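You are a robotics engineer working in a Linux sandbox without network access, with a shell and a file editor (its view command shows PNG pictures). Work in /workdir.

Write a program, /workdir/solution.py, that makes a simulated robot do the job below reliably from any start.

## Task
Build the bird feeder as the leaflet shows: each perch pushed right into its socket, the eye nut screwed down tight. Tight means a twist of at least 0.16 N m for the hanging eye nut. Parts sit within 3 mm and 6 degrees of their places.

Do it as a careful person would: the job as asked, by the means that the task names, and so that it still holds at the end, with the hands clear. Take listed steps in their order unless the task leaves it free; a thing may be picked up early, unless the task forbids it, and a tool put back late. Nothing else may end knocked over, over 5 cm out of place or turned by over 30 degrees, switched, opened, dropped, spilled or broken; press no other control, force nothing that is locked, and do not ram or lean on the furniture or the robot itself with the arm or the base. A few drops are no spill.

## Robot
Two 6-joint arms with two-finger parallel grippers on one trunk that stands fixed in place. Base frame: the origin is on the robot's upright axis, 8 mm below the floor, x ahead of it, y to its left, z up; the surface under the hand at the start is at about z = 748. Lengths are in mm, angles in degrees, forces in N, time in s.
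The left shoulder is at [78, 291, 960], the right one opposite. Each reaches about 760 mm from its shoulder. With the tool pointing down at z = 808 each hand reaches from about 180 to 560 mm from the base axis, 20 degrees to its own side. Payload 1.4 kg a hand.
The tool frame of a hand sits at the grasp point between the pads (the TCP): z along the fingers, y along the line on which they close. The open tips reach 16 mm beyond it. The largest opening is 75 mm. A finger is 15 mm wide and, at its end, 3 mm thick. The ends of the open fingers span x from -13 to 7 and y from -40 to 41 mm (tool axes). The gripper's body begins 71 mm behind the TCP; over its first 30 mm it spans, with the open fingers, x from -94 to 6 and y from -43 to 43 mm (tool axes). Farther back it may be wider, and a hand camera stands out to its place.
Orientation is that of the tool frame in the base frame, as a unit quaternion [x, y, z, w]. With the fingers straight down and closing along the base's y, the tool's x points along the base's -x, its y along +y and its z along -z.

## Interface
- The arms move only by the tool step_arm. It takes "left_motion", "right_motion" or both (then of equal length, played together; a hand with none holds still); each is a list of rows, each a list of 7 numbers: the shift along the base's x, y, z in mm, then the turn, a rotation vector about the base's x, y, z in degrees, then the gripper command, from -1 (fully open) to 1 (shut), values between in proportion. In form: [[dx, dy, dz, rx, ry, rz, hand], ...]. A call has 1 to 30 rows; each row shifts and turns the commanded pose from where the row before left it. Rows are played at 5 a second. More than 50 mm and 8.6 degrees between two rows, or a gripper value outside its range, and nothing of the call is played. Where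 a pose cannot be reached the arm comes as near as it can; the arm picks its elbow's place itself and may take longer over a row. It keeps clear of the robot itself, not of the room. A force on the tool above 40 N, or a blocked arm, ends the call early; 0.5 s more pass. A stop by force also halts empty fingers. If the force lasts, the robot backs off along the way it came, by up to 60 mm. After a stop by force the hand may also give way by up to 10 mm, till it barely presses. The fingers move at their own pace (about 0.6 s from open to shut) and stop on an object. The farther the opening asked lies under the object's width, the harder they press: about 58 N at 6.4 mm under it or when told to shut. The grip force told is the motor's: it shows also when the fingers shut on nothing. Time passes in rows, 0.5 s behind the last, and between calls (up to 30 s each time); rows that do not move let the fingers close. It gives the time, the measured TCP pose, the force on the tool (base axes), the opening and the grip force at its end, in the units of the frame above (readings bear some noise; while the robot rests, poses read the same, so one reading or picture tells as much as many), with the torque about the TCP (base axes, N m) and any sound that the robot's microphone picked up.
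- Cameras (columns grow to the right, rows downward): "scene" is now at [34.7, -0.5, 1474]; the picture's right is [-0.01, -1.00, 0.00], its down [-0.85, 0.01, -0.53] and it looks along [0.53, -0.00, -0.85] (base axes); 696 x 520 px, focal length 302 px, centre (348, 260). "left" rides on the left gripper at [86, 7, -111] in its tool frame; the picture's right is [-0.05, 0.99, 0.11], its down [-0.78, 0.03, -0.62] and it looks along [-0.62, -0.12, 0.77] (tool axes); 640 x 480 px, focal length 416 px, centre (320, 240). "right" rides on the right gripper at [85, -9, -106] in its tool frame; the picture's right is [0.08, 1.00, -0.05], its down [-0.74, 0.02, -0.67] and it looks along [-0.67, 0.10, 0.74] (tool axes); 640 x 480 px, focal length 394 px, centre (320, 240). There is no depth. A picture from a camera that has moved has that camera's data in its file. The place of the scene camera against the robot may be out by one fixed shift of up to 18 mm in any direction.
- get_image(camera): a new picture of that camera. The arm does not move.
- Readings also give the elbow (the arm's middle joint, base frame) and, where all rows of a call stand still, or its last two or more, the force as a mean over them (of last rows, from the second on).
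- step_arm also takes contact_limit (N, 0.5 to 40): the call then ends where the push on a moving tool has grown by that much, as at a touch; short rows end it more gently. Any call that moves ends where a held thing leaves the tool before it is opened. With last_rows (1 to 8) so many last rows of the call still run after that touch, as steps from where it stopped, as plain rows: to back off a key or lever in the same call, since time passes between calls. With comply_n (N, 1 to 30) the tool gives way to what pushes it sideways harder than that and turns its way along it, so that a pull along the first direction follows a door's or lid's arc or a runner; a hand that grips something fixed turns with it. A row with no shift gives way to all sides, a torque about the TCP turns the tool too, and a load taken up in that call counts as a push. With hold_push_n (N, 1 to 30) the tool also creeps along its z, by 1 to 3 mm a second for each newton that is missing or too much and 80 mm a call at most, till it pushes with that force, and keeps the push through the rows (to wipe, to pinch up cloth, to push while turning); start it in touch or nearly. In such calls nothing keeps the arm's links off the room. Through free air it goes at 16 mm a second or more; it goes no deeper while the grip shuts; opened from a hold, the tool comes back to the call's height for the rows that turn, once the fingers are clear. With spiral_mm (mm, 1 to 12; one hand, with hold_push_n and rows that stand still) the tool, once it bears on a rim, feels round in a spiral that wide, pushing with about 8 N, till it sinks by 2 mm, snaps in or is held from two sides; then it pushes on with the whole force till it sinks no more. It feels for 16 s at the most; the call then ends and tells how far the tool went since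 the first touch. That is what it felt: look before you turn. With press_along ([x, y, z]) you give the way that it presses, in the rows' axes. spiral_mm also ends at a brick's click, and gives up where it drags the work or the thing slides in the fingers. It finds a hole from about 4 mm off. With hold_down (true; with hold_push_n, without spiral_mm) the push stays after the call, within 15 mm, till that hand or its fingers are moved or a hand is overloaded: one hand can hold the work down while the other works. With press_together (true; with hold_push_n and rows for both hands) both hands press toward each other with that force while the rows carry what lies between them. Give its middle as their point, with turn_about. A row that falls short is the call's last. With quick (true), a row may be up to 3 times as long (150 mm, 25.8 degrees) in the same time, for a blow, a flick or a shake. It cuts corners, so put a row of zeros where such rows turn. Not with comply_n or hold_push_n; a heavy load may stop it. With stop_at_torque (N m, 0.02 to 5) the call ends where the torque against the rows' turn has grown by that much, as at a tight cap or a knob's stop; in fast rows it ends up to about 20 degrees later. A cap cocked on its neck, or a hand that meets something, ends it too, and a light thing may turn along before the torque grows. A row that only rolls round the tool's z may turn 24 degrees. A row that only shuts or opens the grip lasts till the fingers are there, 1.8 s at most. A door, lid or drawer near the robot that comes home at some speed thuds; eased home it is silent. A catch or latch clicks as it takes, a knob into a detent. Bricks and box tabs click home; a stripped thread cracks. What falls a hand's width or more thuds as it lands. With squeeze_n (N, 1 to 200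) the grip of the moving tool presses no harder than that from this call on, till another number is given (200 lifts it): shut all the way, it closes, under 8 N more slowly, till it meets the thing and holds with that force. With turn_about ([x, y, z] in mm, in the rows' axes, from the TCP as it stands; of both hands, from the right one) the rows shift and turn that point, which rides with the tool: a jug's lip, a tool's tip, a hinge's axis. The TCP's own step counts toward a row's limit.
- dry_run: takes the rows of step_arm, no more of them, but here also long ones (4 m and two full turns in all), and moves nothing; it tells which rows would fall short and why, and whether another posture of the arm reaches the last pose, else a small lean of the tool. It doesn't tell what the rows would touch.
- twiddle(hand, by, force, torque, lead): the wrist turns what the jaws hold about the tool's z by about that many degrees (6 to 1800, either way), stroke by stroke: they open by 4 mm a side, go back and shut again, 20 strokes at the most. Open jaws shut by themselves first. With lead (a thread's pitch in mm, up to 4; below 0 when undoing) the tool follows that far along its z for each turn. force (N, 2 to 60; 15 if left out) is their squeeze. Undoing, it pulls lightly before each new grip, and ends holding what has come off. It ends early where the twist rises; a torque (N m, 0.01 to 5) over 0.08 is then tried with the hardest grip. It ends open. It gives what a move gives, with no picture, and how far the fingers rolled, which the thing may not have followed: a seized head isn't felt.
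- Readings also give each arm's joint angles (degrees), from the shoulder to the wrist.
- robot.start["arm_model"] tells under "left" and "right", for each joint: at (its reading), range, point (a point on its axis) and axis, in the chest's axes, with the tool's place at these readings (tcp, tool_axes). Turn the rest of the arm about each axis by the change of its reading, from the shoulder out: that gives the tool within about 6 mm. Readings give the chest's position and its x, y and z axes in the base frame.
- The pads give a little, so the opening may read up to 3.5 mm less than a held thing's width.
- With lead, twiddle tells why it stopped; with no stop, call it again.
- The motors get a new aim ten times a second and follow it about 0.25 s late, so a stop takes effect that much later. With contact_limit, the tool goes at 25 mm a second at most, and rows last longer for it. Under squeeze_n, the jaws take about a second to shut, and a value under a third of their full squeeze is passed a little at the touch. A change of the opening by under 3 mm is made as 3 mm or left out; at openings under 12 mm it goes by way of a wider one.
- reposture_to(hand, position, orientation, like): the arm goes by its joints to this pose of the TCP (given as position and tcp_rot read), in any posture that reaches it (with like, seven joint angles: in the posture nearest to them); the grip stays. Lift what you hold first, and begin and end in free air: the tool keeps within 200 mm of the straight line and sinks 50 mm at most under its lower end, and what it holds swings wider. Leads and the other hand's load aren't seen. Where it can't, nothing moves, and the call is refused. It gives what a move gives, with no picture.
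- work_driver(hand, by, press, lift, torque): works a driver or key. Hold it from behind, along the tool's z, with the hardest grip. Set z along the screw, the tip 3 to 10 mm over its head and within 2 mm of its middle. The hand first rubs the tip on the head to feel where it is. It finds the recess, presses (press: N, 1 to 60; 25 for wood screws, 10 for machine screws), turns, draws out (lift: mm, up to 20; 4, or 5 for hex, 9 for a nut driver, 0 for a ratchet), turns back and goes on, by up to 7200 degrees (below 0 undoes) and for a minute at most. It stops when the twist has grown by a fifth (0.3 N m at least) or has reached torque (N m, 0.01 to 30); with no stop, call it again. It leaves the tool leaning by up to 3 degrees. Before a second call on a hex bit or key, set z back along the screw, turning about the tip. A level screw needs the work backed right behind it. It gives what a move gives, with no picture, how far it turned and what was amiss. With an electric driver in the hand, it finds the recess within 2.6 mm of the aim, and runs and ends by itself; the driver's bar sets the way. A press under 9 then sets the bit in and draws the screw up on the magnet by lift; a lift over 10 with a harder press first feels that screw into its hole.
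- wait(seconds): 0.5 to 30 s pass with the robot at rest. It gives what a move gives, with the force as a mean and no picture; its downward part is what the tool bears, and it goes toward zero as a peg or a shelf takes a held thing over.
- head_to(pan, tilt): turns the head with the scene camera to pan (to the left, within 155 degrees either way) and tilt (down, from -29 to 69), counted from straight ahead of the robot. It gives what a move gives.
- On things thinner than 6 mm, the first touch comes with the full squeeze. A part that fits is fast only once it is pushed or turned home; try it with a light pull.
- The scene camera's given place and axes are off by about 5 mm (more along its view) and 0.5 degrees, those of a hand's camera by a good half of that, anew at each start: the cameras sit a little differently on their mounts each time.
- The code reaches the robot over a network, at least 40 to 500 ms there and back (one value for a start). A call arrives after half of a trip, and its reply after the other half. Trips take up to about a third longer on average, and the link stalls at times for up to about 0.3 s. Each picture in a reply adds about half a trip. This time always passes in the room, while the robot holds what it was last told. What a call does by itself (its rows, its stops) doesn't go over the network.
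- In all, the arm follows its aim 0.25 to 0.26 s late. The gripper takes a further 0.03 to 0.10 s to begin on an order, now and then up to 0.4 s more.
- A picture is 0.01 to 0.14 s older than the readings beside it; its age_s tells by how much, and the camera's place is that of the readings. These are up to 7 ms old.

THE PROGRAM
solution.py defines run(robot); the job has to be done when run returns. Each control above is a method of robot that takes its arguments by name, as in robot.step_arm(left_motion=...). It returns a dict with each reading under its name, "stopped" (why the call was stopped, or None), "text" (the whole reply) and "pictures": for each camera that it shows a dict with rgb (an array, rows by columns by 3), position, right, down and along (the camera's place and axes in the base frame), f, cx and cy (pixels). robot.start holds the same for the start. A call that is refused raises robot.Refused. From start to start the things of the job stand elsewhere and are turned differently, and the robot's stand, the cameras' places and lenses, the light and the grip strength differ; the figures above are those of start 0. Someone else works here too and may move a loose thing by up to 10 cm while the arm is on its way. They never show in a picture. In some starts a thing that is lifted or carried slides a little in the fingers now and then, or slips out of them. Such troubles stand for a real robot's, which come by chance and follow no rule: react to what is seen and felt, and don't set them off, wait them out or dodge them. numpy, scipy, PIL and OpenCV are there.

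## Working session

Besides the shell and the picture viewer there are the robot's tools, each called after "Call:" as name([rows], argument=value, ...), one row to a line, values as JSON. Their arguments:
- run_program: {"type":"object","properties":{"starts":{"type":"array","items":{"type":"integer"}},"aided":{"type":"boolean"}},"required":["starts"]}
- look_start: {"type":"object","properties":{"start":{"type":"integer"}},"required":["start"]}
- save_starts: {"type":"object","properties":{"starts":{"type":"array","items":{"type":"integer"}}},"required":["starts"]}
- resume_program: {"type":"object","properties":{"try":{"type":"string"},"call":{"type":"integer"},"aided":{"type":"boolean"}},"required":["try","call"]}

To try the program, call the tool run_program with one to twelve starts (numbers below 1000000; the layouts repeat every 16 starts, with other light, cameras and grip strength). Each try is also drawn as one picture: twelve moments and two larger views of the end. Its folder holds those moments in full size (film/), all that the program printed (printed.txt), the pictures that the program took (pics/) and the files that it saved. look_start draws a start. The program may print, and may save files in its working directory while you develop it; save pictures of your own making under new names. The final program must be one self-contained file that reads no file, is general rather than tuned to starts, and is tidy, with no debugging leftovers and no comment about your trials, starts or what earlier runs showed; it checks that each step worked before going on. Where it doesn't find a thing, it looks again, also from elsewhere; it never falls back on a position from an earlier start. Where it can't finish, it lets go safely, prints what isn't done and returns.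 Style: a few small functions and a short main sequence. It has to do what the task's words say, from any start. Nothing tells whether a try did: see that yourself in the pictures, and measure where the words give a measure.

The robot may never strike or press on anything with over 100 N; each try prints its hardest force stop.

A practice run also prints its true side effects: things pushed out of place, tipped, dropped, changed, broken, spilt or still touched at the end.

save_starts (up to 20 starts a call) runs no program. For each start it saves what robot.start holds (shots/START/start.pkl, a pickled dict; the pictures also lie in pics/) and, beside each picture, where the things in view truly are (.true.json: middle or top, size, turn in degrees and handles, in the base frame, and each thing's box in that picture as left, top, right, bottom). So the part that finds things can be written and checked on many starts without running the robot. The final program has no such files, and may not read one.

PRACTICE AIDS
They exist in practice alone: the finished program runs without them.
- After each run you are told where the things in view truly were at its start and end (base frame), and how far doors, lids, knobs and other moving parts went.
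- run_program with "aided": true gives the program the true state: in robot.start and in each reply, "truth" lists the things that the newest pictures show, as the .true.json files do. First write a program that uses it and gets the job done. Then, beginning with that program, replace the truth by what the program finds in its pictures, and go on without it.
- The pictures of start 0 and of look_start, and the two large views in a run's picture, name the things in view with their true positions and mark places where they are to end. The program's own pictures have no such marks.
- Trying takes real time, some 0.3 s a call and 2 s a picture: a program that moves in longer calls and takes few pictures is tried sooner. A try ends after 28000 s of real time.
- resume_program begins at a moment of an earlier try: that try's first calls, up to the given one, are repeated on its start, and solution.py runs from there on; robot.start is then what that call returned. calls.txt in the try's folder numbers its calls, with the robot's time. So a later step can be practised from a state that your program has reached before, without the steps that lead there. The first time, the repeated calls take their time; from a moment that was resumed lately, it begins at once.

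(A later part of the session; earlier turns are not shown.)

```bash
cd /workdir && cat src/f_world.py src/g_motion.py
```

```text
# ---------------------------------------------------------------- the robot in its room

KIT = ["base", "roof", "ring", "ring", "lid", "cone", "tube", "tube"] + ["perch"] * 4 + ["nut"]


class World:
    """The robot's controls together with all that is known about the room."""

    def __init__(self, robot):
        self.robot, self.belief, self.rng = robot, Belief(), np.random.default_rng(0)
        self.growth = self.belief.add([0])[0]
        self.table = Frame(self.belief, None, slide(Z, 745), (0, 0, 7, 0, 0, 0))
        self.arms = [Arm(self.belief, name, robot.start) for name in ("left", "right")]
        neck = Frame(self.belief, None, np.eye(4), (9, 9, 9, 0, 0, 0))
        self.head = Frame(self.belief, neck, camera_pose(robot.start["pictures"]["scene"]), (5, 5, 8, 0.6, 0.6, 0.6))
        self.parts, self.stack, self.retries = [], [], 0
        self.missing = [Part(self, kind, np.eye(4), np.zeros(6)) for kind in KIT]
        self.fixtures, self.rest, self.grain, self.line = PLATFORM, None, None, 90
        self.area = ConvexHull(box((420, 620), (-300, 300))).equations
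        for arm in self.arms:
            fit(View(self, robot.start["pictures"][arm.name], arm.camera), arm)
        self.belief.fade([self.growth], [0.04], 0)

    @property
    def scale(self):
        return 1 + self.belief.mean[self.growth]

    @property
    def level(self):
        return origin(self.table.pose())[2]

    def other(self, arm):
        return self.arms[arm is self.arms[0]]

    def loose(self, *kinds):
        """The parts, of any kind or of these, that lie on the table."""
        return [part for part in self.parts
                if part.parent is self.table and part not in self.stack and part.kind in (kinds or SHAPES)]

    def lose(self, part):
        self.parts.remove(part)
        self.missing.append(part)

    def whims(self, count):
        """Factors on scores that make a choice vary the more, the more often a step has failed."""
        return self.rng.uniform(1 - 0.15 * self.retries, 1, count)

    def call(self, control, **arguments):
        reply = getattr(self.robot, control)(**arguments)
        for arm in self.arms:
            arm.follow(arm.reading(reply))
            arm.opening, arm.posture = max(reply[arm.name + "_grip_width"], 0), reply[arm.name + "_joint angles"]
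        return reply

    def view(self, arm=None):
        """A new picture from a hand's camera, or from the head's."""
        name = arm.name if arm else "scene"
        picture = self.robot.get_image(camera=name)["pictures"][name]
        if arm:
            arm.follow(camera_pose(picture) @ inv(arm.camera_mount))
        else:
            self.head.nominal = camera_pose(picture)
        return View(self, picture, arm.camera if arm else self.head)


def look(world, arm, parts=None):
    """Fits the parts, by default all, to a new picture and tells for each whether it was found."""
    return fit_all(world.view(arm), parts or world.parts)


def seek(views, parts, unsettle, doubts):
    """Fits parts to pictures, more widely as long as they fit badly. Gives the best share that any of them has."""
    belief, trials = views[0].world.belief, []
    before = belief.state()
    for doubt in doubts:
        belief.restore(before)
        unsettle(doubt)
        shares = [share for view in views for share in fit_all(view, parts).values() if share is not None] or [0]
        share = np.maximum(shares, CHANCE_FIT).mean()
        trials.append((share - 0.12 - 0.03 * len(trials) if trials else max(share, 0.5), max(shares), belief.state()))
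        if trials[-1][0] > 0.7:
            break
    _, share, state = max(trials, key=lambda trial: trial[0])
    belief.restore(state)
    note("seek", parts[0].kind, np.array([trial[0] for trial in trials]), "WIDE" * (state is not trials[0][2]))
    return share


def seek_stack(world, views, doubts=(0, 4, 12)):
    """Finds the feeder again, which may have been nudged, and tells whether that worked."""

    def unsettle(doubt):
        world.stack[0].scatter(doubt)
        world.stack[0].loosen((0, 0, 0, 0, 0, doubt * (len(world.stack) > 2)))
        for arm in world.arms:
            world.belief.cov[arm.play, arm.play] += np.square(min(doubt, 6) * np.array(JOINT_PLAY))

    return seek(views, world.stack, unsettle, doubts)

# ---------------------------------------------------------------- moving

def obstacles(world, arm, ignore=()):
    """Points on everything that an arm has to keep clear of."""
    other = world.other(arm)
    clouds = [part.cloud() for part in world.parts if part is not arm.load and part not in ignore]
    if other not in ignore:
        clouds += [apply(frame, hull.cloud) for hull, frame in other.pieces(other.joints, other.opening)]
    return np.vstack(clouds + [world.fixtures])


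def clearance(world, arm, joints, points, opening=None, gripping=False):
    """The least distance of an arm from the points and the table, for each row of joint angles.

    For a grip the load is left out, and the fingertips need hardly any room over the table."""
    pieces = arm.pieces(joints, arm.opening if opening is None else opening)
    if arm.load and not gripping:
        pieces.append((LOADS[arm.load.kind], pieces[4][1] @ arm.load.local()))
    heights = np.array([apply(frames, hull.corners)[..., 2].min(1) - world.level for hull, frames in pieces])
    heights[:2] *= 20 if gripping else 1
    outward = (spin(Z, -joints[:, 0]) @ link_frames(np.eye(4), joints)[4])[:, 0, 3]
    return np.min([*(hull.distance(frames, points) for hull, frames in pieces), *heights, outward - 70], 0)


def joint_line(start, goal, step=2.5):
    return np.linspace(start, goal, int(abs((goal - start) * (1, 1, 1, 0.6, 0.5, 0.4)).max() / step) + 2)


def find_path(world, arm, goal, margin=25):
    """Joint waypoints to the goal that keep a margin, as far as both ends allow it."""
    points, ends = obstacles(world, arm), np.array([arm.joints, goal])
    tight = np.minimum(clearance(world, arm, ends, points) - 3, margin)

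    def free(start, end):
        line = joint_line(start, end)
        needed = np.minimum((tight + 0.8 * abs(line[:, None] - ends).max(2)).min(1), margin)
        return (clearance(world, arm, line, points) >= needed).all()

    if free(*ends):
        return [arm.joints, goal]
    trees = [[[end]] for end in ends]
    for attempt in range(400):
        near, far = trees[attempt % 2], trees[1 - attempt % 2]
        route = near[world.rng.integers(len(near))] if attempt > 20 else near[0]
        lean = np.array([0, -12, 0, 0, 0, 0]) + world.rng.uniform(-0.05, 0.25, (8, 1)) * (far[0][0] - route[-1])
        steps = world.rng.uniform(0.3, 1.2) * (lean + world.rng.normal(size=(8, 6)) * (10, 12, 15, 15, 12, 12))
        vias = np.clip(route[-1] + steps, *JOINT_LIMITS)
        via = vias[clearance(world, arm, vias, points).argmax()]
        if free(route[-1], via):
            near.append(route + [via])
            for rest in sorted(far, key=lambda rest: norm(rest[-1] - via))[:2]:
                if free(via, rest[-1]):
                    path = near[-1] + rest[::-1]
                    for i in range(len(path) - 2, 0, -1):
                        if free(path[i - 1], path[i + 1]):
                            del path[i]
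                    return path[::-1] if attempt % 2 else path
    return None


def rows_to(arm, commands):
    """step_arm rows through joint commands, and the aim they end at. They are rounded as the robot rounds them."""
    rows, aim = [], arm.aim
    for goal in link_frames(arm.mount, commands)[-1]:
        step = difference(goal, aim)
        rows.append(np.r_[step[:3].round(1), step[3:].round(2), 1 - 2 * arm.grip / WIDE_OPEN].tolist())
        aim = nudged(aim, np.array(rows[-1][:6]))
    return rows, aim


def compose(commands, forces):
    """Rows and final aim for each arm that goes through joint commands while its force goes over to a given one."""
    lines, counts = {}, 1
    for arm, joints in commands.items():
        joints = np.vstack([arm.command, joints])
        pushes = np.linspace(arm.force, forces.get(arm, arm.force), len(joints))
        lines[arm] = np.clip(joints + yielding(joints, pushes), *JOINT_LIMITS)
        aims = link_frames(arm.mount, lines[arm])[-1]
        lengths = norm(difference(aims[1:], aims[:-1]).reshape(-1, 2, 3), axis=2)
        counts = np.maximum(counts, (lengths / (46, 8.1)).max(1).astype(int) + 1)
    return {arm: rows_to(arm, subdivided(line, counts)) for arm, line in lines.items()}


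def play(world, commands, forces={}, **options):
    """Plays rows of joint commands, for one arm or for both."""
    motions = {}
    for arm, (rows, aim) in compose(commands, forces).items():
        motions[arm.name + "_motion"] = rows
        arm.aim, arm.command, arm.force = aim, commands[arm][-1], forces.get(arm, arm.force) * np.ones(3)
    for first in range(0, len(rows), 30):
        reply = world.call("step_arm", **{key: rows[first:first + 30] for key, rows in motions.items()}, **options)
        if reply["stopped"] or "out of reach" in reply["text"]:
            note("STOPPED", reply["stopped"], [line for line in reply["text"].splitlines() if "out of reach" in line])
            for arm in commands:
                take_back(arm, motions[arm.name + "_motion"][first:], reply["text"])
            for arm in world.arms:
                take_aim(world, arm, reply["stopped"])
            reason = reply["stopped"] or "out of reach"
            kind = Slip if "left the tool" in reason else Crowded if "other arm" in reason + reply["text"] else Trouble
            raise kind(f"a move ended early ({reason})")
    return reply


def take_back(arm, rows, text):
    """Takes off an arm's aim what was left of its rows, if the reply tells that one of them fell short."""
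    last = re.search(r"out of reach.*?row (\d+)", text)
    short = re.search(arm.name + r" hand out of reach.*?short by ([\d.]+) mm", text)
    if last:
        rest = np.array(rows)[int(last[1]) - 1:, :6]
        rest[0] *= min(float(short[1]) / (norm(rest[0, :3]) + 0.1), 1) if short else 0
        for row in rest[::-1]:
            arm.aim = nudged(arm.aim, -row)
        arm.command, arm.force = joint_angles(arm.mount, arm.aim)[0], np.zeros(3)


def take_aim(world, arm, stopped=False):
    """Makes the arm's aim known again by setting it to where the arm is, as a stop does roughly by itself."""
    joints, here = arm.joints, link_frames(arm.mount, arm.joints)[-1]
    position, turn = origin(here).round(1), Rotation.from_matrix(here[:3, :3]).as_quat().round(3)
    arm.aimless = True
    with suppress(world.robot.Refused):
        world.call("reposture_to", hand=arm.name, position=position.tolist(), orientation=turn.tolist(), like=arm.posture)
        arm.aimless = False
    note("REFUSED" if arm.aimless else "aimed", arm.name)
    if stopped or not arm.aimless:
        arm.aim, arm.command, arm.force = quaternion_pose(position, turn), joints, np.zeros(3)


def bear(world, forces, rows=5, shaken=None):
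    """Lets arms push, from where they are, with these forces, or with as much of them as the robot allows."""
    while True:
        commands = {arm: np.linspace(arm.command, arm.joints + arm.lag.predict(arm.joints, 0), rows + 1)[1:] for arm in forces}
        if shaken:
            commands[shaken] += tremor(rows)
        if max(norm(force) for force in forces.values()) < 2.5:
            return play(world, commands, forces)
        trial = world.robot.dry_run(**{arm.name + "_motion": plan[0] for arm, plan in compose(commands, forces).items()})
        if "short by" not in trial["text"]:
            with suppress(Crowded):
                return play(world, commands, forces)
        note("DRY", trial["text"][:60])
        forces = {arm: 0.8 * force for arm, force in forces.items()}


def set_jaws(world, arm, opening, **options):
    arm.grip = opening
    play(world, {arm: np.tile(arm.command, (2, 1))}, **options)


def paced(arm, line, pace, turn):
    """Thins a dense line of joint angles out to rows of at most that shift and turn, which start and end gently."""
    tools = link_frames(arm.mount, line)[-1]
    steps = difference(tools[1:], tools[:-1])
    progress = np.r_[0, np.cumsum(np.maximum(norm(steps[:, :3], axis=1) / pace, norm(steps[:, 3:], axis=1) / turn))]
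    count = int(progress[-1] + 2)
    speeds = np.minimum(np.minimum(np.arange(count), np.arange(count)[::-1]) + 1, 2)
    where = np.cumsum(speeds) / speeds.sum() * progress[-1]
    return np.transpose([np.interp(where, progress, angles) for angles in line.T])


def led(arm, legs):
    """Commands that lead the joints along legs of rows, ahead of them by their lag, and the last leg's sides."""
    starts = [arm.joints] + [leg[-1] for leg in legs]
    sides = [np.clip((leg[-1] - start) / 0.15, -1, 1) for leg, start in zip(legs, starts)]
    return np.vstack([leg + arm.lag.predict(leg, side) for leg, side in zip(legs, sides)]), sides[-1]


def move_freely(world, arm, commands, sides, noise):
    """Plays commands that should touch nothing, and learns from where the joints come to rest."""
    play(world, {arm: commands})
    if arm.aimless:
        return take_aim(world, arm)
    miss = difference(*link_frames(arm.mount, np.array([arm.command - arm.lag.predict(arm.joints, sides), arm.joints]))[-1])
    if norm(miss[:3]) > 18 or norm(miss[3:]) > 4:
        note("LAG", miss)
        take_aim(world, arm)
        raise Trouble(f"the {arm.name} arm is held back")
    arm.lag.learn(arm.joints, sides, arm.command - arm.joints, noise)


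def travel(world, arm, goal, polite=True):
    """Goes through free air to these joint angles. If polite, an idle arm that is in the way is parked first."""
    if abs(goal - goal.clip(*JOINT_LIMITS)).max() > 2:
        raise Trouble(f"a place is out of the {arm.name} arm's reach")
    path = find_path(world, arm, goal)
    if not path and polite and world.other(arm).grip:
        hover(world, world.other(arm), polite=False)
        path = find_path(world, arm, goal)
    path = path or find_path(world, arm, goal, 12)
    if not path:
        raise Trouble(f"there is no free way for the {arm.name} arm")
    move_freely(world, arm, *led(arm, [paced(arm, joint_line(*leg), 40, 7.5) for leg in zip(path, path[1:])]), 1)


def straight(arm, tool, pace):
    """Legs of rows that take the tool straight to a true pose, at a pace in mm a row."""
    way = difference(tool, arm.pose())
    shares = np.linspace(0, 1, int(norm(way * (1, 1, 1, 3, 3, 3)) / 30) + 2)[1:, None]
    line = arm.solve(nudged(np.array([arm.pose()] * len(shares)), shares * way))[0]
    rows = paced(arm, np.vstack([arm.joints, line]), pace, 6)
    return np.array_split(rows, min(len(shares), len(rows)))


def glide(world, arm, tool, pace=12):
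    """Goes straight to a tool pose, to within a few millimetres. An idle arm that proves to be in the way is parked."""
    if world.other(arm).grip:
        with suppress(Crowded):
            return play(world, {arm: led(arm, straight(arm, tool, pace))[0]})
        hover(world, world.other(arm), polite=False)
    return play(world, {arm: led(arm, straight(arm, tool, pace))[0]})


def tremor(count):
    """Offsets for so many rows that shake the joints loose from their friction, fading toward the end."""
    sizes = np.minimum(1.05 + 0.16 * np.arange(count), 2.5) * (-1) ** np.arange(count)
    return np.outer(np.r_[0, sizes[1:]][::-1], (0.25, 0.6, -0.45, 0.4, 0.4, 0.3))


def settle(world, arm, tool, tolerance=2, tries=5):
    """Goes straight and exactly to a tool pose, and tells by how much it is still off."""
    if arm.solve(tool)[1] < -2:
        raise Trouble(f"a place is out of the {arm.name} arm's reach")
    for attempt in range(tries):
        line = straight(arm, tool, 8)
        goal = line[-1][-1]
        if norm(origin(tool) - origin(arm.pose())) > 10:
            approach, rest = led(arm, line)[0], np.tile(goal, (11, 1))
        else:
            approach, rest = np.zeros((0, 6)), np.vstack([np.linspace(arm.joints, goal, 5)] + [goal] * 9)
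        move_freely(world, arm, np.vstack([approach, rest + arm.lag.predict(goal, 0) + tremor(len(rest))]), 0, 0.28)
        error = norm(origin(tool) - origin(arm.pose()))
        note("settle", difference(tool, arm.pose()))
        if error < tolerance * (1 + attempt / 3):
            break
    return error


def stir(world, arm, way, radius):
    """Shakes the tool round in a spiral across the way that it presses, so that its load finds a hole."""
    phase = np.linspace(0, 1, 30)
    offsets = spin(way, 900 * phase)[:, :3, :3] @ unit(np.cross(way, X + Z)) * radius * np.sin(np.pi * phase)[:, None]
    play(world, {arm: arm.command + arm.solve(pose(offsets) @ arm.pose())[0] - arm.joints + tremor(30)})


def hover(world, arm, outward=95, radius=220, polite=True):
    """Takes a hand above everything on the table; by default off to its side, where it hides nothing."""
    heading = outward if arm.name == "left" else -outward
    tool = arm.mount @ spin(Z, heading) @ pose((radius, 0, 105)) @ aimed(0, 20)
    travel(world, arm, joint_angles(arm.mount, tool)[0], polite)


SIGHT = 24


def viewpoints(world, arm, target, points):
    """Free joint angles from which the hand's camera sees the target, with their distances and elevations."""
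    heading, distance, elevation = grid(np.arange(-130, 131, 10), (190, 240, 300, 390), (5, 20, 35, 55))
    sight = spin(Y, -SIGHT)[:3, 2]
    tools = pose(target) @ aimed(heading, 90 - SIGHT - elevation) @ slide(sight, -distance) @ pose(-origin(arm.camera_mount))
    joints, room = arm.solve(tools)
    keep = room > 9
    if keep.any():
        keep[keep] = clearance(world, arm, joints[keep], points, WIDE_OPEN) > 25
    return joints[keep], distance[keep], elevation[keep]


def body_cloud(arm, tools):
    """Points on the arm for each of the tool poses."""
    pieces = arm.pieces(arm.solve(np.array(tools))[0], WIDE_OPEN)
    return thinned(np.vstack([apply(frames, hull.cloud).reshape(-1, 3) for hull, frames in pieces]), 20)


def ease(world, arm, stages, points, opening):
    """How roomy each candidate is through all its stages (tool poses): above zero it can be done."""
    joints, room = zip(*(arm.solve(tools) for tools in stages))
    score = np.minimum(np.min(room, 0) - 3 + 0.4 * world.retries, 12)
    for stage in joints:
        good = score > 0
        if good.any():
            score[good] = np.minimum(score[good], clearance(world, arm, stage[good], points, opening, gripping=True))
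    return score + 0.02 * np.minimum(np.min(room, 0), 40) * (score > 0)


def in_sight(eyes, target, points):
    """Which of the eyes see the target past all the points."""
    ranges = np.arange(45, 185, 5)
    gaps = cKDTree(points).query(target + unit(eyes - target)[:, None] * ranges[:, None], distance_upper_bound=20)[0]
    return (gaps > 3 + 0.08 * ranges).all(1)


def stand_by(world, arm, target, bearing, keep_out=np.zeros((0, 3))):
    """Takes an arm to where its camera sees the target across the bearing, and clear of the keep_out points."""
    points = np.vstack([obstacles(world, arm), keep_out])
    joints, distance, elevation = viewpoints(world, arm, target, points)
    if len(joints):
        eyes = origin(arm.links(joints)[-1] @ arm.camera_mount)
        across = norm(np.cross(unit(eyes - target), spin(Z, bearing)[:3, 0]), axis=1)
        clear = in_sight(eyes, target, np.vstack([obstacles(world, arm, [world.other(arm)]), keep_out]))
        scores = across ** 2 / distance * (1 - abs(elevation - 15) / 80) * (0.1 + clear) * world.whims(len(eyes))
        for i in np.argsort(-scores)[:3]:
            if find_path(world, arm, joints[i]):
                note("stand by", azimuth(target - eyes[i]), distance[i], elevation[i], scores[i] * 200)
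                return travel(world, arm, joints[i])
    hover(world, arm)


def make_way(world, arm, keep_out):
    """Parks an arm if it is near the keep_out points."""
    if min(hull.distance(frames, keep_out) for hull, frames in arm.pieces(arm.joints[None], arm.opening)) < 40:
        hover(world, arm)
```

```bash
cd /workdir && cat src/h_handling.py src/i_stack.py
```

```text
# ---------------------------------------------------------------- taking and placing parts

# How a part is held: the fingertips' height, how much higher they may be at full stretch, how deep they reach past
# its axis, its width, the jaws' opening around it, its weight, and how far the fingers lean while it is built in.
Hold = namedtuple("Hold", "height headroom depth width opening weight pitches", defaults=[(46, 52, 55, 58, 61, 64)])
HOLDS = {
    "base": Hold(35, 0, 11, 6, 30, 0, (58, 61, 64)),
    "cone": Hold(20.5, 8, 11, 15, 35, 0.3),
    "ring": Hold(32, 8, 15, 58, 75, 1.6),
    "tube": Hold(28, 11, 15, 58, 75, 0.45),
    "lid": Hold(13.5, 3.5, 10, 18, 38, 0.5),
    "roof": Hold(23, 5, 11, 23, 43, 0.8),
    "nut": Hold(3.5, 0, 8, 20, 62, 0.6, (60, 68, 76)),
    "perch": Hold(0, 0, 6.5, 8, 19, 0.05, (16, 24, 32, 40)),
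}
# The turns of a part that make no difference to its place.
TURNS = {kind: spin(Z, np.arange(0, 360, 10)) for kind in SHAPES} | {
    "ring": spin(Z, (0, 180)), "perch": (spin(X, np.arange(0, 360, 15))[:, None] @ spin(Z, (0, 180))).reshape(-1, 4, 4)}
# The height, tilt and roll with which parts can rest on the table.
STANCES = {"nut": [(13.9, 106, 0)], "perch": [(4, 0, 0)], "cone": [(0, 0, 0), (20.1, 112, 0)],
           "tube": [(0, 0, 0), (28.9, 90, 0)], "ring": [(0, 0, 0), (28.8, 90, -22), (28.8, 90, 22)]}
IN_HAND = np.array([1.3, 1.3, 1.3, 2.5, 2.5, 2.5])


def backed(tools, length):
    return tools @ slide(Z, -length)


def raised(tools, height):
    return slide(Z, height) @ tools


def poised(kind, tools):
    """The tool poses from which the last stretch to these grips begins."""
    if kind != "perch":
        return backed(tools, 22)
    return pose(14 * unit(Z - tools[..., 2:3, 1] * tools[..., :3, 1])) @ tools


def carrying(arm, place):
    """The tool pose at which the arm's load is at this place."""
    return place @ inv(arm.load.local())


def crossing(heading, pitch, height, depth):
    """Tool poses whose fingers cross a part's z axis at this height and end so deep behind it."""
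    return slide(Z, height) @ aimed(heading, pitch) @ slide(Z, depth - 16)


def upright_grips(heading, pitch, height, depth):
    """Like crossing, for the height of the fingers' lowest corner."""
    return crossing(heading, pitch, height + depth * abs(np.cos(pitch * RAD)) + 5.5 * abs(np.sin(pitch * RAD)), depth)


def building_grips(world, kind):
    """Tool poses in a part's frame: a row for each of its turns, a column for each style of grip."""
    height, depth = HOLDS[kind].height * world.scale, HOLDS[kind].depth
    offset, pitch = grid({"ring": np.arange(-90, 90, 10), "perch": (-15, -10, -4, 4)}.get(kind, [0]), HOLDS[kind].pitches)
    if kind == "perch":
        return TURNS[kind][:, None] @ slide(X, offset) @ crossing(0, pitch, height, depth)
    return TURNS[kind][:, None] @ (crossing if kind == "nut" else upright_grips)(offset, pitch, height, depth)


def carrying_grips(world, part, stretch):
    """Tool poses in the frame of a part that is only to be shifted; with stretch they reach farther but are less sure."""
    if part.kind == "nut":
        heading, pitch = grid((-15, 0, 15, 75, 105, 165, 180, 195, 255, 285) if stretch else (90, 270), (0, 20, 35, 45, 50))
        middle = slide(Y, (-22 + 14 * abs(np.sin(heading * RAD))) * world.scale)
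        return inv(stances(world, "nut")[0]) @ middle @ upright_grips(heading, pitch, 1, 8)
    if part.kind == "perch":
        return crossing(*grid((0, 180), (50, 56, 62) if stretch else (0, 20, 40)), 0, 7)
    hold = HOLDS[part.kind]
    pitches = (-112, -90, -55, -40, 40, 52, 62, 90, 112) if tipped(part) else (0, 20, 40, 52, *range(56, 68, 1 if stretch else 4))
    height, depth = hold.height + stretch * hold.headroom, hold.depth + stretch * (6 - hold.depth)
    return upright_grips(*grid(np.arange(0, 360, 10), pitches), height * world.scale, depth)


def stances(world, kind):
    """The poses in which a part can rest on the table at its origin: the usual one, then those after a fall."""
    heights, tilts, rolls = np.transpose(STANCES.get(kind, [(0, 0, 0)]))
    return slide(Z, heights * world.scale) @ spin(X, tilts) @ spin(Z, rolls)


def tipped(part):
    return part.pose()[2, 2] < 0.7


def scenery(world, *ignore):
    """Points on everything but the arms and the ignored parts."""
    return np.vstack([part.cloud() for part in world.parts if part not in ignore] + [world.fixtures])


def taking_ease(world, arm, part, place, grips):
    tools, points = place @ grips, scenery(world, part)
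    if part.kind == "ring" and place[2, 2] < 0.7:
        points = np.vstack([points] + [apply(place, socket.cloud(4) * world.scale) for socket in SHAPES["ring"][1:]])
    stages = [tools, poised(part.kind, tools), backed(tools, 70), raised(tools, 45)]
    return ease(world, arm, stages, points, HOLDS[part.kind].opening)


def placing_poses(stages, grips):
    """The tool poses that take a part through its stages and then leave it."""
    return [stage @ grips for stage in stages] + [backed(stages[-1] @ grips, 70)]


def wanted_grips(world, arm, kind, stages, points):
    """The grips with which an arm can take a part through these stages, and how easily."""
    grips = building_grips(world, kind)
    worth = ease(world, arm, placing_poses(stages, grips.reshape(-1, 4, 4)), points, HOLDS[kind].opening)
    worth = worth.reshape(len(grips), -1).max(0)
    return grips[:, worth > 0].reshape(-1, 4, 4), np.tile(worth[worth > 0], len(grips))


def best_turn(world, arm, stages, grip, points):
    """The turn of the load with which it goes through its stages most easily."""
    turns = TURNS[arm.load.kind]
    return turns[ease(world, arm, placing_poses(stages, turns @ grip), points, HOLDS[arm.load.kind].opening).argmax()]


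def best_grip(world, part, place, wanted):
    """Score, arm and grip for taking a part from a place. wanted gives each arm's grips and their worth."""
    best = 0, None, None
    for arm, (grips, worth) in wanted.items():
        if len(grips):
            if part.kind == "perch" and origin(place)[2] < world.level + 9:
                grips = backed(grips, 5.6 / np.maximum(-(place @ grips)[:, 2, 2], 0.6))
            taking = taking_ease(world, arm, part, place, grips)
            score = np.minimum(taking, worth) + 0.1 * (taking + worth) * (np.minimum(taking, worth) > 0)
            score *= world.whims(len(score))
            if score.max() > best[0]:
                best = score.max(), arm, grips[score.argmax()]
    return best


def free_places(world, part, count):
    """Some poses in which the part could lie on the table, well away from everything else."""
    spots = box(np.arange(240, 700, 10), np.arange(-500, 501, 10), [0])
    radius = np.ptp(CLOUDS[part.kind], axis=0).max() / 2
    gaps = cKDTree(scenery(world, part)[:, :2]).query(spots[:, :2])[0] - radius
    spots = spots[(gaps > 22) & (((spots + Z) @ world.area.T).max(1) < -radius / 2)]
    if not len(spots):
        return []
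    places = world.table.pose() @ pose(world.rng.choice(spots, count), np.outer(world.rng.uniform(0, 360, count), Z))
    return places @ world.rng.choice(stances(world, part.kind)[:None if tipped(part) else 1], count)


def confirm(world, arm, part, parts):
    """Fits the parts to a new picture, and makes sure of the one that is about to be taken."""
    view, before = world.view(arm), world.belief.state()
    if (fit_all(view, parts)[part] or 0) < 0.72 and part in world.loose():
        world.belief.restore(before)
        share = seek([view], [part], lambda doubt: part.scatter(doubt, doubt), (1, 9))
        if share < 0.55 + 0.14 * (part.kind == "perch") / (1 + world.retries):
            world.lose(part)
            detect(view, part, 1.8)
            glide(world, arm, raised(arm.pose(), 30))
            raise Trouble(f"the {part.kind} is not where it was")


def clasp(world, arm, part, grip, squeeze):
    """Shuts the jaws on a part; grip is the tool's pose in the part's frame."""
    arm.grip, loose = HOLDS[part.kind].opening, part in world.loose()
    travel(world, arm, arm.solve(backed(part.pose() @ grip, 70))[0])
    if loose and part.kind == "perch":
        part.lay(part.pose(), 2)
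    elif loose:
        part.scatter(2, 4)
    confirm(world, arm, part, world.parts)
    settle(world, arm, poised(part.kind, part.pose() @ grip), 3)
    confirm(world, arm, part, [part])
    reached = settle(world, arm, part.pose() @ grip) < 4.5
    if reached:
        on_table = apply(arm.pose(), FINGER[0].corners)[:, 2].min() < world.level + 3
        if on_table:
            bear(world, {arm: -2 * Z}, 2)
        set_jaws(world, arm, 0, squeeze_n=squeeze)
        if on_table:
            bear(world, {arm: 0}, 2)
    note("grip", part.kind, arm.opening, difference(part.pose() @ grip, arm.pose()))
    if not reached or arm.opening < HOLDS[part.kind].width * world.scale - 4:
        let_go(world, arm, part.kind)
        if loose or reached and part not in world.stack:
            world.lose(part)
        raise Trouble(f"the jaws missed the {part.kind}")


def let_go(world, arm, kind):
    arm.lag.carry(0)
    bear(world, {arm: 0}, 3)
    set_jaws(world, arm, HOLDS[kind].opening)
    glide(world, arm, backed(arm.pose(), 70))


def grasp(world, arm, part, grip):
    """Takes hold of a part in order to move it."""
    tool = part.pose() @ grip
    make_way(world, world.other(arm), body_cloud(arm, [tool, backed(tool, 70), raised(tool, 45)]))
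    clasp(world, arm, part, grip, 40 if part.kind == "perch" else 25)
    part.put(arm, part.pose(), IN_HAND)
    arm.load = part
    arm.lag.carry(HOLDS[part.kind].weight)
    centre_load(arm)


def lift(world, arm):
    """Draws the load out of a socket, up off the rod, or just clear of the table."""
    offset = origin(arm.load.pose()) - world.stack[0].point(0, 0, ROD_TOP + 25)
    if arm.load.kind == "perch" and norm(offset[:2]) < 95 and origin(arm.load.pose())[2] > world.level + 12:
        glide(world, arm, slide(unit(offset * (1, 1, 0)), 100 - norm(offset[:2])) @ arm.pose(), 4)
    if offset[2] < 0:
        glide(world, arm, raised(arm.pose(), -offset[2] if norm(offset[:2]) < 25 else 45))


def centre_load(arm):
    """Tells the belief that jaws which shut across their load keep its axis in the plane midway between them."""
    local, axis = arm.load.local(), X if arm.load.kind == "perch" else Z
    points = np.outer(origin(inv(local)) @ axis + np.array([-30, 30]), axis)
    jacobian = np.zeros((2, len(arm.belief.mean)))
    jacobian[:, arm.load.index] = np.c_[[local[1, :3]] * 2, np.cross(points, local[1, :3]) * RAD]
    if abs(local[1, :3] @ axis) < 0.7:
        arm.belief.observe(jacobian, -apply(local, points)[:, 1], (1, 1))


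def release(world, arm, place, parent=None, spread=None):
    """Lets go of the load, which is then at about this place, on another part or on the table."""
    part, arm.load = arm.load, None
    if parent:
        part.put(parent, place, spread)
    else:
        part.lay(place, 3)
    let_go(world, arm, part.kind)


def set_down(world, arm, place, gap=0):
    """Puts the load down on the table, letting go of it at a place that is this gap above it."""
    make_way(world, world.other(arm), body_cloud(arm, [carrying(arm, place), backed(carrying(arm, place), 70)]))
    travel(world, arm, arm.solve(carrying(arm, raised(place, 45)))[0])
    look(world, arm)
    glide(world, arm, carrying(arm, raised(place, -2)), 5)
    release(world, arm, raised(place, -gap))
    look(world, arm)


def relay(world, part, rating):
    """Carries a part to the place on the table that rating likes best."""
    for stretch in (0, 1, 1.3):
        grips = carrying_grips(world, part, stretch)
        scores = {arm: taking_ease(world, arm, part, part.pose(), grips) for arm in world.arms}
        easiest = np.max(list(scores.values()))
        if easiest > 0:
            break
    takers = {arm: (grips[score > 0], 12 * score[score > 0] / easiest) for arm, score in scores.items()}
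    plans = []
    for place in free_places(world, part, 400):
        score, arm, grip = best_grip(world, part, place, takers)
        if score > 0:
            plans.append((min(score, rating(place)) * (1 + 2 * (place[2, 2] > 0.7)), arm, grip, place))
        if sum(plan[0] > 6 for plan in plans) > 8:
            break
    score, arm, grip, place = max(plans, key=lambda plan: plan[0], default=[0] * 4)
    if score <= 0:
        raise Trouble(f"there is no way to shift the {part.kind}")
    note("RELAY", part.kind, score, arm.name, origin(place), azimuth(place[:3, 0]), len(plans))
    grasp(world, arm, part, grip)
    lift(world, arm)
    set_down(world, arm, place)


def fetch(world, part, wanted):
    """Gets a part into a hand by one of the wanted grips, by way of another place if need be."""
    for _ in range(3):
        score, arm, grip = best_grip(world, part, part.pose(), wanted)
        if score > 0:
            note("FETCH", part.kind, score, arm.name, azimuth((part.pose() @ grip)[:3, 2]), np.arccos(-grip[2, 2]) / RAD)
            grasp(world, arm, part, grip)
            lift(world, arm)
            return arm, grip
        relay(world, part, lambda place: best_grip(world, part, place, wanted)[0])
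    raise Trouble(f"the {part.kind} cannot be taken the right way")


def follow_slip(views, perch):
    """Tries all the ways in which a perch can have slid and swung between the jaws against both pictures at once."""
    local = perch.local()
    pinch = pose(10 * Z, -azimuth(local[[0, 2], 0]) * Y)
    slips = box(np.linspace(-20, 20, 35), [0], np.linspace(-10, 10, 29), [0], np.linspace(-20, 20, 31), [0])
    steps = slips @ adjoint(inv(local) @ pinch).T / np.repeat((1, RAD), 3)
    scores = sum(view.support(perch, view.edges(perch), steps) for view in views) - 0.035 * np.log1p(slips ** 2 @ (0.1, 0, 0.4, 0, 0.2, 0))
    if scores.max() > scores[len(scores) // 2] + 0.1:
        perch.belief.mean[perch.index] += steps[scores.argmax()]
        perch.loosen(IN_HAND * min(norm(slips[scores.argmax()]) / 4, 1.5))
    note("slip", slips[scores.argmax(), ::2], scores.max(), scores[len(scores) // 2])


def watch(world, arm, doubt=0):
    """Looks with both hands at the feeder, and at the load, which may have slid."""

    def unsettle(slip):
        arm.load.loosen(slip * IN_HAND)
        centre_load(arm)

    views = [world.view(eye) for eye in (arm, world.other(arm))]
    if not seek_stack(world, views, (doubt, 4 + doubt, 12)):
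        raise Trouble("the feeder is not where it was")
    if arm.load.kind == "perch":
        follow_slip(views, arm.load)
        seek(views[::-1], [arm.load], unsettle, [0.3])
    else:
        seek(views, [arm.load], unsettle, (0.3, 2, 5))
    note("watch", world.belief.mean[arm.load.index])


def line_up(world, arm, place, lead, way):
    """Brings the load to 5 mm short of place(), until its lead point is seen to lie on the line along way."""
    for attempt in range(6):
        if settle(world, arm, carrying(arm, slide(way, -5) @ place()), 1.3) > 7:
            raise Trouble(f"the {arm.name} hand is held back")
        watch(world, arm)
        miss = apply(place(), lead) - apply(arm.load.pose(), lead)
        note("line up", miss)
        if norm(np.cross(miss, way)) < 1.2 + 0.3 * attempt:
            break


def enter(world, arm, place, lead, way, proof=0):
    """Feels the load, lead point first, into an opening that it meets at place(), and as a proof so much deeper."""

    def advance():
        return apply(arm.load.pose(), lead) - apply(place(), lead)

    for attempt in range(5):
        line_up(world, arm, place, lead, way)
        settle(world, arm, carrying(arm, slide(way, 2.5) @ place()), tries=1)
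        note("thrust", advance() @ way)
        for radius in (2, 4):
            bear(world, {arm: 2 * way}, 3)
            note("pressed", advance() @ way)
            if advance() @ way < 4:
                stir(world, arm, way, radius)
            bear(world, {arm: 0}, 2)
            note("entered", advance() @ way, advance())
            if advance() @ way > 3.3:
                watch(world, arm)
                if norm(np.cross(advance(), way)) > 7:
                    break
                if proof:
                    glide(world, arm, carrying(arm, slide(way, 7 + proof) @ place()), 4)
                    note("proof", advance() @ way)
                if advance() @ way > 2.5 + proof:
                    return
        glide(world, arm, slide(way, -6 - advance() @ way) @ arm.pose(), 4)
        watch(world, arm, 1.5 + attempt / 2)
    raise Trouble(f"the {arm.load.kind} does not go in")


# ---------------------------------------------------------------- the stack on the rod

# The height of each part's foot in the stack; for the nut, where its thread begins.
SEATS = (0, 3.9, 4.7, 55.9, 99.3, 150.5, 192.8, 199.3, 239)
# Where the narrow bores begin over the foot, and how deep the wide parts reach into each other.
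BORES, SPIGOT = {"cone": 0, "lid": 0, "roof": 19.9, "nut": 0}, 6.5
ON_ROD = np.array([0.5, 0.5, 3, 2, 2, 3])


def on_rod(world, height):
    return pose(origin(world.stack[0].pose()) + height * world.scale * Z, world.line * Z)


def rod_stages(world, kind):
    """The next part's poses on its way from over the rod down to where it is let go."""
    heights = np.linspace(ROD_TOP + 28 - BORES.get(kind, 0), SEATS[len(world.stack)] + 4 * (kind == "nut"), 4)
    return [on_rod(world, height) for height in heights]


def attend(world, arm, target, tools):
    """Goes to the first of the tool poses and lets the other arm watch the target from the side."""
    body = body_cloud(arm, tools)
    keep_out = np.vstack([body, body - 20 * unit(origin(arm.mount) * Y)])
    make_way(world, world.other(arm), keep_out)
    travel(world, arm, arm.solve(tools[0])[0])
    stand_by(world, world.other(arm), target, azimuth(target - origin(tools[-1] @ arm.camera_mount)), keep_out)


def check_room(world, arm, place, points, tolerance):
    """Makes sure that the hand can still take its load to this place."""
    if ease(world, arm, [carrying(arm, place)[None]], points, arm.opening) < -tolerance - 1.5 * world.retries:
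        raise Trouble(f"the {arm.load.kind} has slid too far in the fingers")


def station(world, arm, height, turn):
    """The load's pose at a height on the rod, provided that it can still go all the way down."""
    check_room(world, arm, rod_stages(world, arm.load.kind)[-1] @ turn, scenery(world, arm.load), 1)
    return on_rod(world, height) @ turn


def sink(world, arm, tool):
    """Takes the load down the rod bit by bit, as long as the hand follows."""
    drop = origin(arm.pose())[2] - origin(tool)[2]
    for goal in raised(tool, np.linspace(drop, 0, int(abs(drop) / 35) + 2)[1:]):
        glide(world, arm, goal, 15)
        note("sink", origin(goal) - origin(arm.pose()))
        if norm(origin(goal) - origin(arm.pose())) > 12:
            raise Trouble(f"the {arm.load.kind} is caught on the rod")


def thread(world, part):
    """Fetches a part, takes it over the rod and sets it on the stack."""
    kind, seat, stages, points = part.kind, SEATS[len(world.stack)], rod_stages(world, part.kind), scenery(world, part)
    arm, grip = fetch(world, part, {arm: wanted_grips(world, arm, kind, stages, points) for arm in world.arms})
    turn = best_turn(world, arm, stages, grip, points)
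    focus = origin(on_rod(world, ROD_TOP - 10 if kind in BORES else seat + 15))
    attend(world, arm, focus, placing_poses(rod_stages(world, kind), turn @ inv(part.local())))
    watch(world, arm)
    if kind not in BORES:
        aside = slide(unit(arm.pose()[:3, 2] * (1, 1, 0)), -6)
        glide(world, arm, aside @ arm.pose())
        sink(world, arm, aside @ carrying(arm, station(world, arm, seat + 32, turn)))
        watch(world, arm)
    meeting = ROD_TOP - BORES[kind] if kind in BORES else seat + SPIGOT
    enter(world, arm, lambda: station(world, arm, meeting, turn), BORES.get(kind, 0) * Z, -Z, 6 * (meeting > seat + 20))
    if kind != "nut":
        if kind in BORES:
            sink(world, arm, carrying(arm, station(world, arm, seat + 10, turn)))
        glide(world, arm, carrying(arm, station(world, arm, seat - 2, turn)), 3)
        bear(world, {arm: -2 * Z}, 3)
        note("seat", difference(part.pose(), on_rod(world, seat) @ turn))
    release(world, arm, on_rod(world, seat) @ turn, world.stack[0], ON_ROD)
    world.stack[0].scatter(1)


def accept(world, part):
    """Looks whether a part on the rod is on its seat, and if so counts it to the stack."""
    seat, views = SEATS[len(world.stack)], [world.view(eye) for eye in world.arms]
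    seek_stack(world, views)
    if not seek(views, [part], lambda doubt: part.loosen(doubt * ON_ROD), (0, 3, 8)):
        world.lose(part)
        raise Trouble(f"the {part.kind} is not on the rod")
    local = inv(on_rod(world, seat)) @ part.pose()
    excess, lean, yaw = local[2, 3] - 4 * (part.kind == "nut"), np.arccos(min(local[2, 2], 1)) / RAD, azimuth(local[:3, 0])
    note("PLACED", part.kind, origin(local), lean, yaw)
    if excess > 2 + 0.4 * world.retries or lean > 4 + world.retries or part.kind == "ring" and abs(wrap(yaw, 180)) > 7:
        return False
    part.put(world.stack[0], raised(on_rod(world, seat), local[2, 3]) @ spin(Z, yaw), (0.6, 0.6, 0.5, 0.2, 0.2, 2))
    world.stack.append(part)
    return True


def stack(world, kind):
    """Adds the next part to the stack. One that was left on the rod in a mishap is looked at first."""
    base = world.stack[0]
    begun = [part for part in world.parts if part.parent is base and part not in world.stack]
    part = min(begun or world.loose(kind), key=lambda part: norm(origin(part.pose()) - origin(base.pose())))
    if begun:
        for arm in world.arms:
            stand_by(world, arm, part.point(0, 0, 15), 0)
        if accept(world, part):
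            return
    thread(world, part)
    if not accept(world, part):
        raise Trouble(f"the {kind} is not on its seat")
```

```bash
cd /workdir && cat src/c_belief.py src/k_nut.py && cat tmp/e16.py && cat tools/refit.py
```

```text
# ---------------------------------------------------------------- the estimate

class Belief:
    """Mean and covariance of everything that is uncertain."""

    def __init__(self, size=158):
        self.mean, self.cov, self.used = np.zeros(size), np.zeros((size, size)), 0

    def add(self, spread):
        index = np.arange(self.used, self.used + len(spread))
        self.used += len(spread)
        self.fade(index, spread, 0)
        return index

    def fade(self, index, spread, keep):
        """Lets entries drift toward zero with the given spread; keep = 0 forgets them wholly."""
        self.mean[index] *= keep
        self.cov[index] *= keep
        self.cov[:, index] *= keep
        self.cov[index, index] += (1 - keep ** 2) * np.square(spread)

    def state(self):
        return self.mean.copy(), self.cov.copy()

    def restore(self, state):
        self.mean, self.cov = (entries.copy() for entries in state)

    def gain(self, jacobian, information):
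        spread = jacobian @ self.cov @ jacobian.T
        return self.cov @ jacobian.T @ inv(np.eye(len(spread)) + information @ spread)

    def tighten(self, jacobian, information):
        self.cov -= self.gain(jacobian, information) @ information @ jacobian @ self.cov
        self.cov = (self.cov + self.cov.T) / 2

    def observe(self, jacobian, misfit, noise):
        information = np.diag(1 / np.square(noise))
        self.mean = self.mean + self.gain(jacobian, information) @ information @ misfit
        self.tighten(jacobian, information)


class Frame:
    """An uncertain pose that rides on its parent frame."""

    def __init__(self, belief, parent, place, spread):
        self.belief, self.index = belief, belief.add(spread)
        self.put(parent, place, spread)

    def put(self, parent, place, spread):
        """Forgets what was known: the frame is now at about this place in the base frame."""
        self.parent, self.nominal = parent, inv(parent.pose()) @ place if parent else place
        self.belief.fade(self.index, spread, 0)

    def loosen(self, spread):
        self.belief.cov[self.index, self.index] += np.square(spread)

    def local(self):
        return self.nominal @ pose(*self.belief.mean[self.index].reshape(2, 3))

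    def pose(self):
        return self.parent.pose() @ self.local() if self.parent else self.local()

    def jacobian(self):
        """The frame's twist for each entry of the belief."""
        result = self.parent.jacobian() if self.parent else np.zeros((6, len(self.belief.mean)))
        result[:, self.index] = adjoint(self.pose() @ pose(0 * Z, -self.belief.mean[self.index[3:]]))
        return result


class Part(Frame):
    def __init__(self, world, kind, place, spread):
        super().__init__(world.belief, world.table, place, spread)
        self.kind, self.world = kind, world

    def shape(self):
        """The transform from the nominal shape to the base frame."""
        return self.pose() @ np.diag([self.world.scale] * 3 + [1])

    def point(self, *local):
        return apply(self.shape(), np.array(local, float))

    def cloud(self):
        return apply(self.shape(), CLOUDS[self.kind])

    def scatter(self, shift, turn=0):
        """Adds the doubt that the part has shifted along the table and, if that shows, turned on it."""
        up = np.outer(self.pose()[2, :3], self.pose()[2, :3])
        turn *= self.kind in ("ring", "perch") or up[2, 2] < 0.98
        self.belief.cov[np.ix_(self.index, self.index)] += block_diag(shift ** 2 * (np.eye(3) - up), turn ** 2 * up)

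    def lay(self, place, doubt):
        """The part now lies at about this place: on the table or, for a perch, perhaps on its rest."""
        world, steady = self.world, abs(place[2, 2]) > 0.98 or self.kind == "nut"
        spread = [0.03] * 6 if steady else (1, 1, 1, 3, 3, 3 + 7 * (self.kind == "ring"))
        if self.kind == "perch":
            height, askew = REST_HEIGHT if place[2, 3] > world.level + 9 else 4, 1 + 4 * (world.retries in (2, 4))
            place = pose(np.r_[place[:2, 3], world.level + height * world.scale], azimuth(place[:3, 0]) * Z)
            spread = (10, 0, 0.7 * askew, 0, askew, 0)
        self.put(world.table, place, spread)
        self.scatter(doubt, 2 * doubt)


# ---------------------------------------------------------------- the eye nut

ROOF_TOP, EYE_OPENING, STROKE, NUT_PRESS, TIGHT = 35.4, 50, 102, 17, 0.16


def on_eye(foot, heading):
    """Tool poses that have the eye of a nut with this foot between the jaws."""
    return pose(foot) @ crossing(heading, 76, 30, 15)


def plan_strokes(world, foot):
    """Score, arm and first heading for the easiest clockwise stroke."""
    headings, plans = np.arange(-180, 180, 6), []
    for arm in world.arms:
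        stages = placing_poses([np.eye(4)], on_eye(foot, headings))
        scores = ease(world, arm, stages, scenery(world, *world.stack[len(SEATS) - 1:]), EYE_OPENING)
        scores = np.min([np.roll(scores, shift) for shift in range(STROKE // 6 + 1)], 0)
        plans.append((scores.max(), arm, headings[scores.argmax()]))
    note("STROKES", np.array([plan[::2] for plan in plans]).ravel())
    return max(plans, key=lambda plan: plan[0])


def is_tight(twists):
    """Whether the last readings exceed the twist asked for beyond doubt; the early ones show the joints' friction."""
    excess = np.sort(twists[-8:]) - np.clip(np.median(twists[:max(len(twists) - 8, 4)]), 0.05, 0.14)
    return excess.sum() > 8 * TIGHT or excess[-3:].sum() > 3 * (TIGHT + 0.13)


def firm_stroke(world, arm, start, end, twists):
    """Turns in short steps and reads the twist after each. The push keeps the base from turning along.

    It ends as soon as the jaws slip on the eye's rim, and tells whether they have left the eye behind."""
    set_jaws(world, arm, 0, squeeze_n=200)
    width, foot = arm.opening, origin(world.stack[-1].pose())
    bear(world, {arm: -NUT_PRESS * Z})
    for heading in np.linspace(start, end, int((start - end) / 7) + 2)[1:]:
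        reply = glide(world, arm, on_eye(foot, heading))
        width = max(width, arm.opening)
        note("twist", heading, arm.twist(reply), arm.opening, reply[arm.name + "_torque"][2], np.array(reply[arm.name + "_contact_force"]))
        if 15 < arm.opening < width - 0.75:
            return start - heading > 15 and max(twists[-3:]) > TIGHT + 0.1
        twists.append(arm.twist(reply))
        if is_tight(twists):
            break
    return False


def stroke(world, arm, first, twists):
    """Turns the eye by one stroke, gripping its faces or else its rim; with twists, firmly.

    The jaws come at the rim a little late, so that it can only slip forward. They shut gently, since an eye
    that stands askew between them would whirl the feeder round."""
    nut, left_behind = world.stack[-1], False
    behind = (first - azimuth(nut.pose()[:3, 0])) % 180
    start = first - (behind if behind < 94 else max(behind - STROKE, 0))
    settle(world, arm, on_eye(origin(nut.pose()), start))
    with suppress(Slip):
        set_jaws(world, arm, 0, squeeze_n=20 if twists is None else 7)
        note("STROKE", behind, arm.opening)
        if arm.opening > 3 and twists is None:
            bear(world, {arm: -1.5 * Z}, 1)
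            glide(world, arm, on_eye(origin(nut.pose()), first - STROKE))
            bear(world, {arm: 0}, 1)
        elif 3 < arm.opening < 12 or arm.opening > 28 * world.scale:
            left_behind = firm_stroke(world, arm, start, first - STROKE, twists)
            bear(world, {arm: 0})
    skew = np.arccos(np.clip((arm.opening / world.scale - 6) / 24, 0, 0.98)) / RAD
    yaw = azimuth(arm.pose()[:3, 2]) - 90 + (skew if left_behind else -skew)
    nut.put(world.stack[0], pose(nut.point(0, 0, -0.25), yaw * Z), (0.3, 0.3, 0.5, 0.2, 0.2, 3 if arm.opening > 3 else 30))
    set_jaws(world, arm, EYE_OPENING)


def nut_gap(world):
    """Measures how far the nut stands over the roof."""
    base, roof, nut = world.stack[0], *world.stack[-2:]
    if not seek([world.view(eye) for eye in world.arms], [roof, nut], base.scatter, (1, 8)):
        raise Trouble("the nut is not where it was")
    note("gap", nut.point(0, 0, 0)[2] - roof.point(0, 0, ROOF_TOP)[2])
    return nut.point(0, 0, 0)[2] - roof.point(0, 0, ROOF_TOP)[2]


def screw_down(world):
    """Runs the nut down in light strokes and tightens it in firm ones."""
    foot = origin(world.stack[-1].pose())
    score, arm, first = plan_strokes(world, foot)
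    if score <= 0:
        raise Trouble("the nut is out of reach")
    arm.grip, twists = EYE_OPENING, []
    tools = on_eye(foot, first - STROKE * np.array([0.3, 0, 1, 0.5]))
    attend(world, arm, foot, [*backed(tools, 70), *tools])
    for _ in range(20):
        if nut_gap(world) < 1.3:
            break
        stroke(world, arm, first, None)
    for _ in range(9):
        stroke(world, arm, first, twists)
        if nut_gap(world) < 1.6 and twists and is_tight(twists):
            with suppress(Trouble):
                glide(world, arm, backed(arm.pose(), 70))
            return
    raise Trouble("the nut does not get tight")

import pickle,glob,numpy as np
R=[r for f in glob.glob('/workdir/tmp/yaw_*.pkl') for r in pickle.load(open(f,'rb'))]
A=np.arange(-89.5,90); wrap=lambda a:(a+90)%180-90
for lo,gain,pen in [(.62,.1,0),(.64,.1,0),(.64,.1,.001),(.62,.08,.001),(.62,.08,.002),(.6,.08,.002),(.66,.1,0)]:
    out=[]
    for off in (0,3,6,15,30,60):
        n=fix=bad=0
        for r in R:
            for sg in (1,-1):
                h=r['err']+sg*off; near=abs(wrap(A-h))<1.01
                if r['K'][near].min()<30: continue
                n+=1; C=r['C']-pen*abs(wrap(A-h))
                if C.max()>max(lo,C[near].max()+gain):
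                    e=abs(wrap(A[C.argmax()]-r['err'])); fix+=e<4; bad+=e>max(off,4)+1
        out.append('%d: %.2f/%.3f'%(off,fix/n,bad/n))
    print(lo,gain,pen,*out,sep='  ')
import sys,pickle,glob,cv2,os; sys.path.insert(0,'/workdir/tools'); from jj import *
np.set_printoptions(precision=2,suppress=True,linewidth=200)
def files(d): return [f for f in sorted(glob.glob(d+'/pics/*.png'),key=lambda f:int(os.path.basename(f).split('_')[0])) if '/000_' not in f]
def pictures(d):
    L=[(n,k['camera'],r['pictures'][k['camera']]) for n,c,k,r in log(d) if c=='get_image']
    return [(n,name,dict(p,file=f)) for (n,name,p),f in zip(L,files(d)[-len(L):])]
def viewof(w,name,p):
    p=dict(p,rgb=cv2.imread(p['file'])[...,::-1].copy())
    arm={a.name:a for a in w.arms}.get(name)
    if arm: arm.follow(S.camera_pose(p)@S.inv(arm.camera_mount))
    else: w.head.nominal=S.camera_pose(p)
    return S.View(w,p,arm.camera if arm else w.head)
def worlds(d):
    import zlib; V={}
    with open(d+'/views.pkl','rb') as f:
        while 1:
            try: n,name,z=pickle.load(f); V[n]=z
            except EOFError: return lambda n: pickle.loads(zlib.decompress(V[n]))
def notes(d):
    import re; return [(int(m[1]),m[2]) for l in open(d+'/notes.txt') for m in [re.match(r'\[(\d+) \S+ \S+ (.*)',l)] if m]
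```

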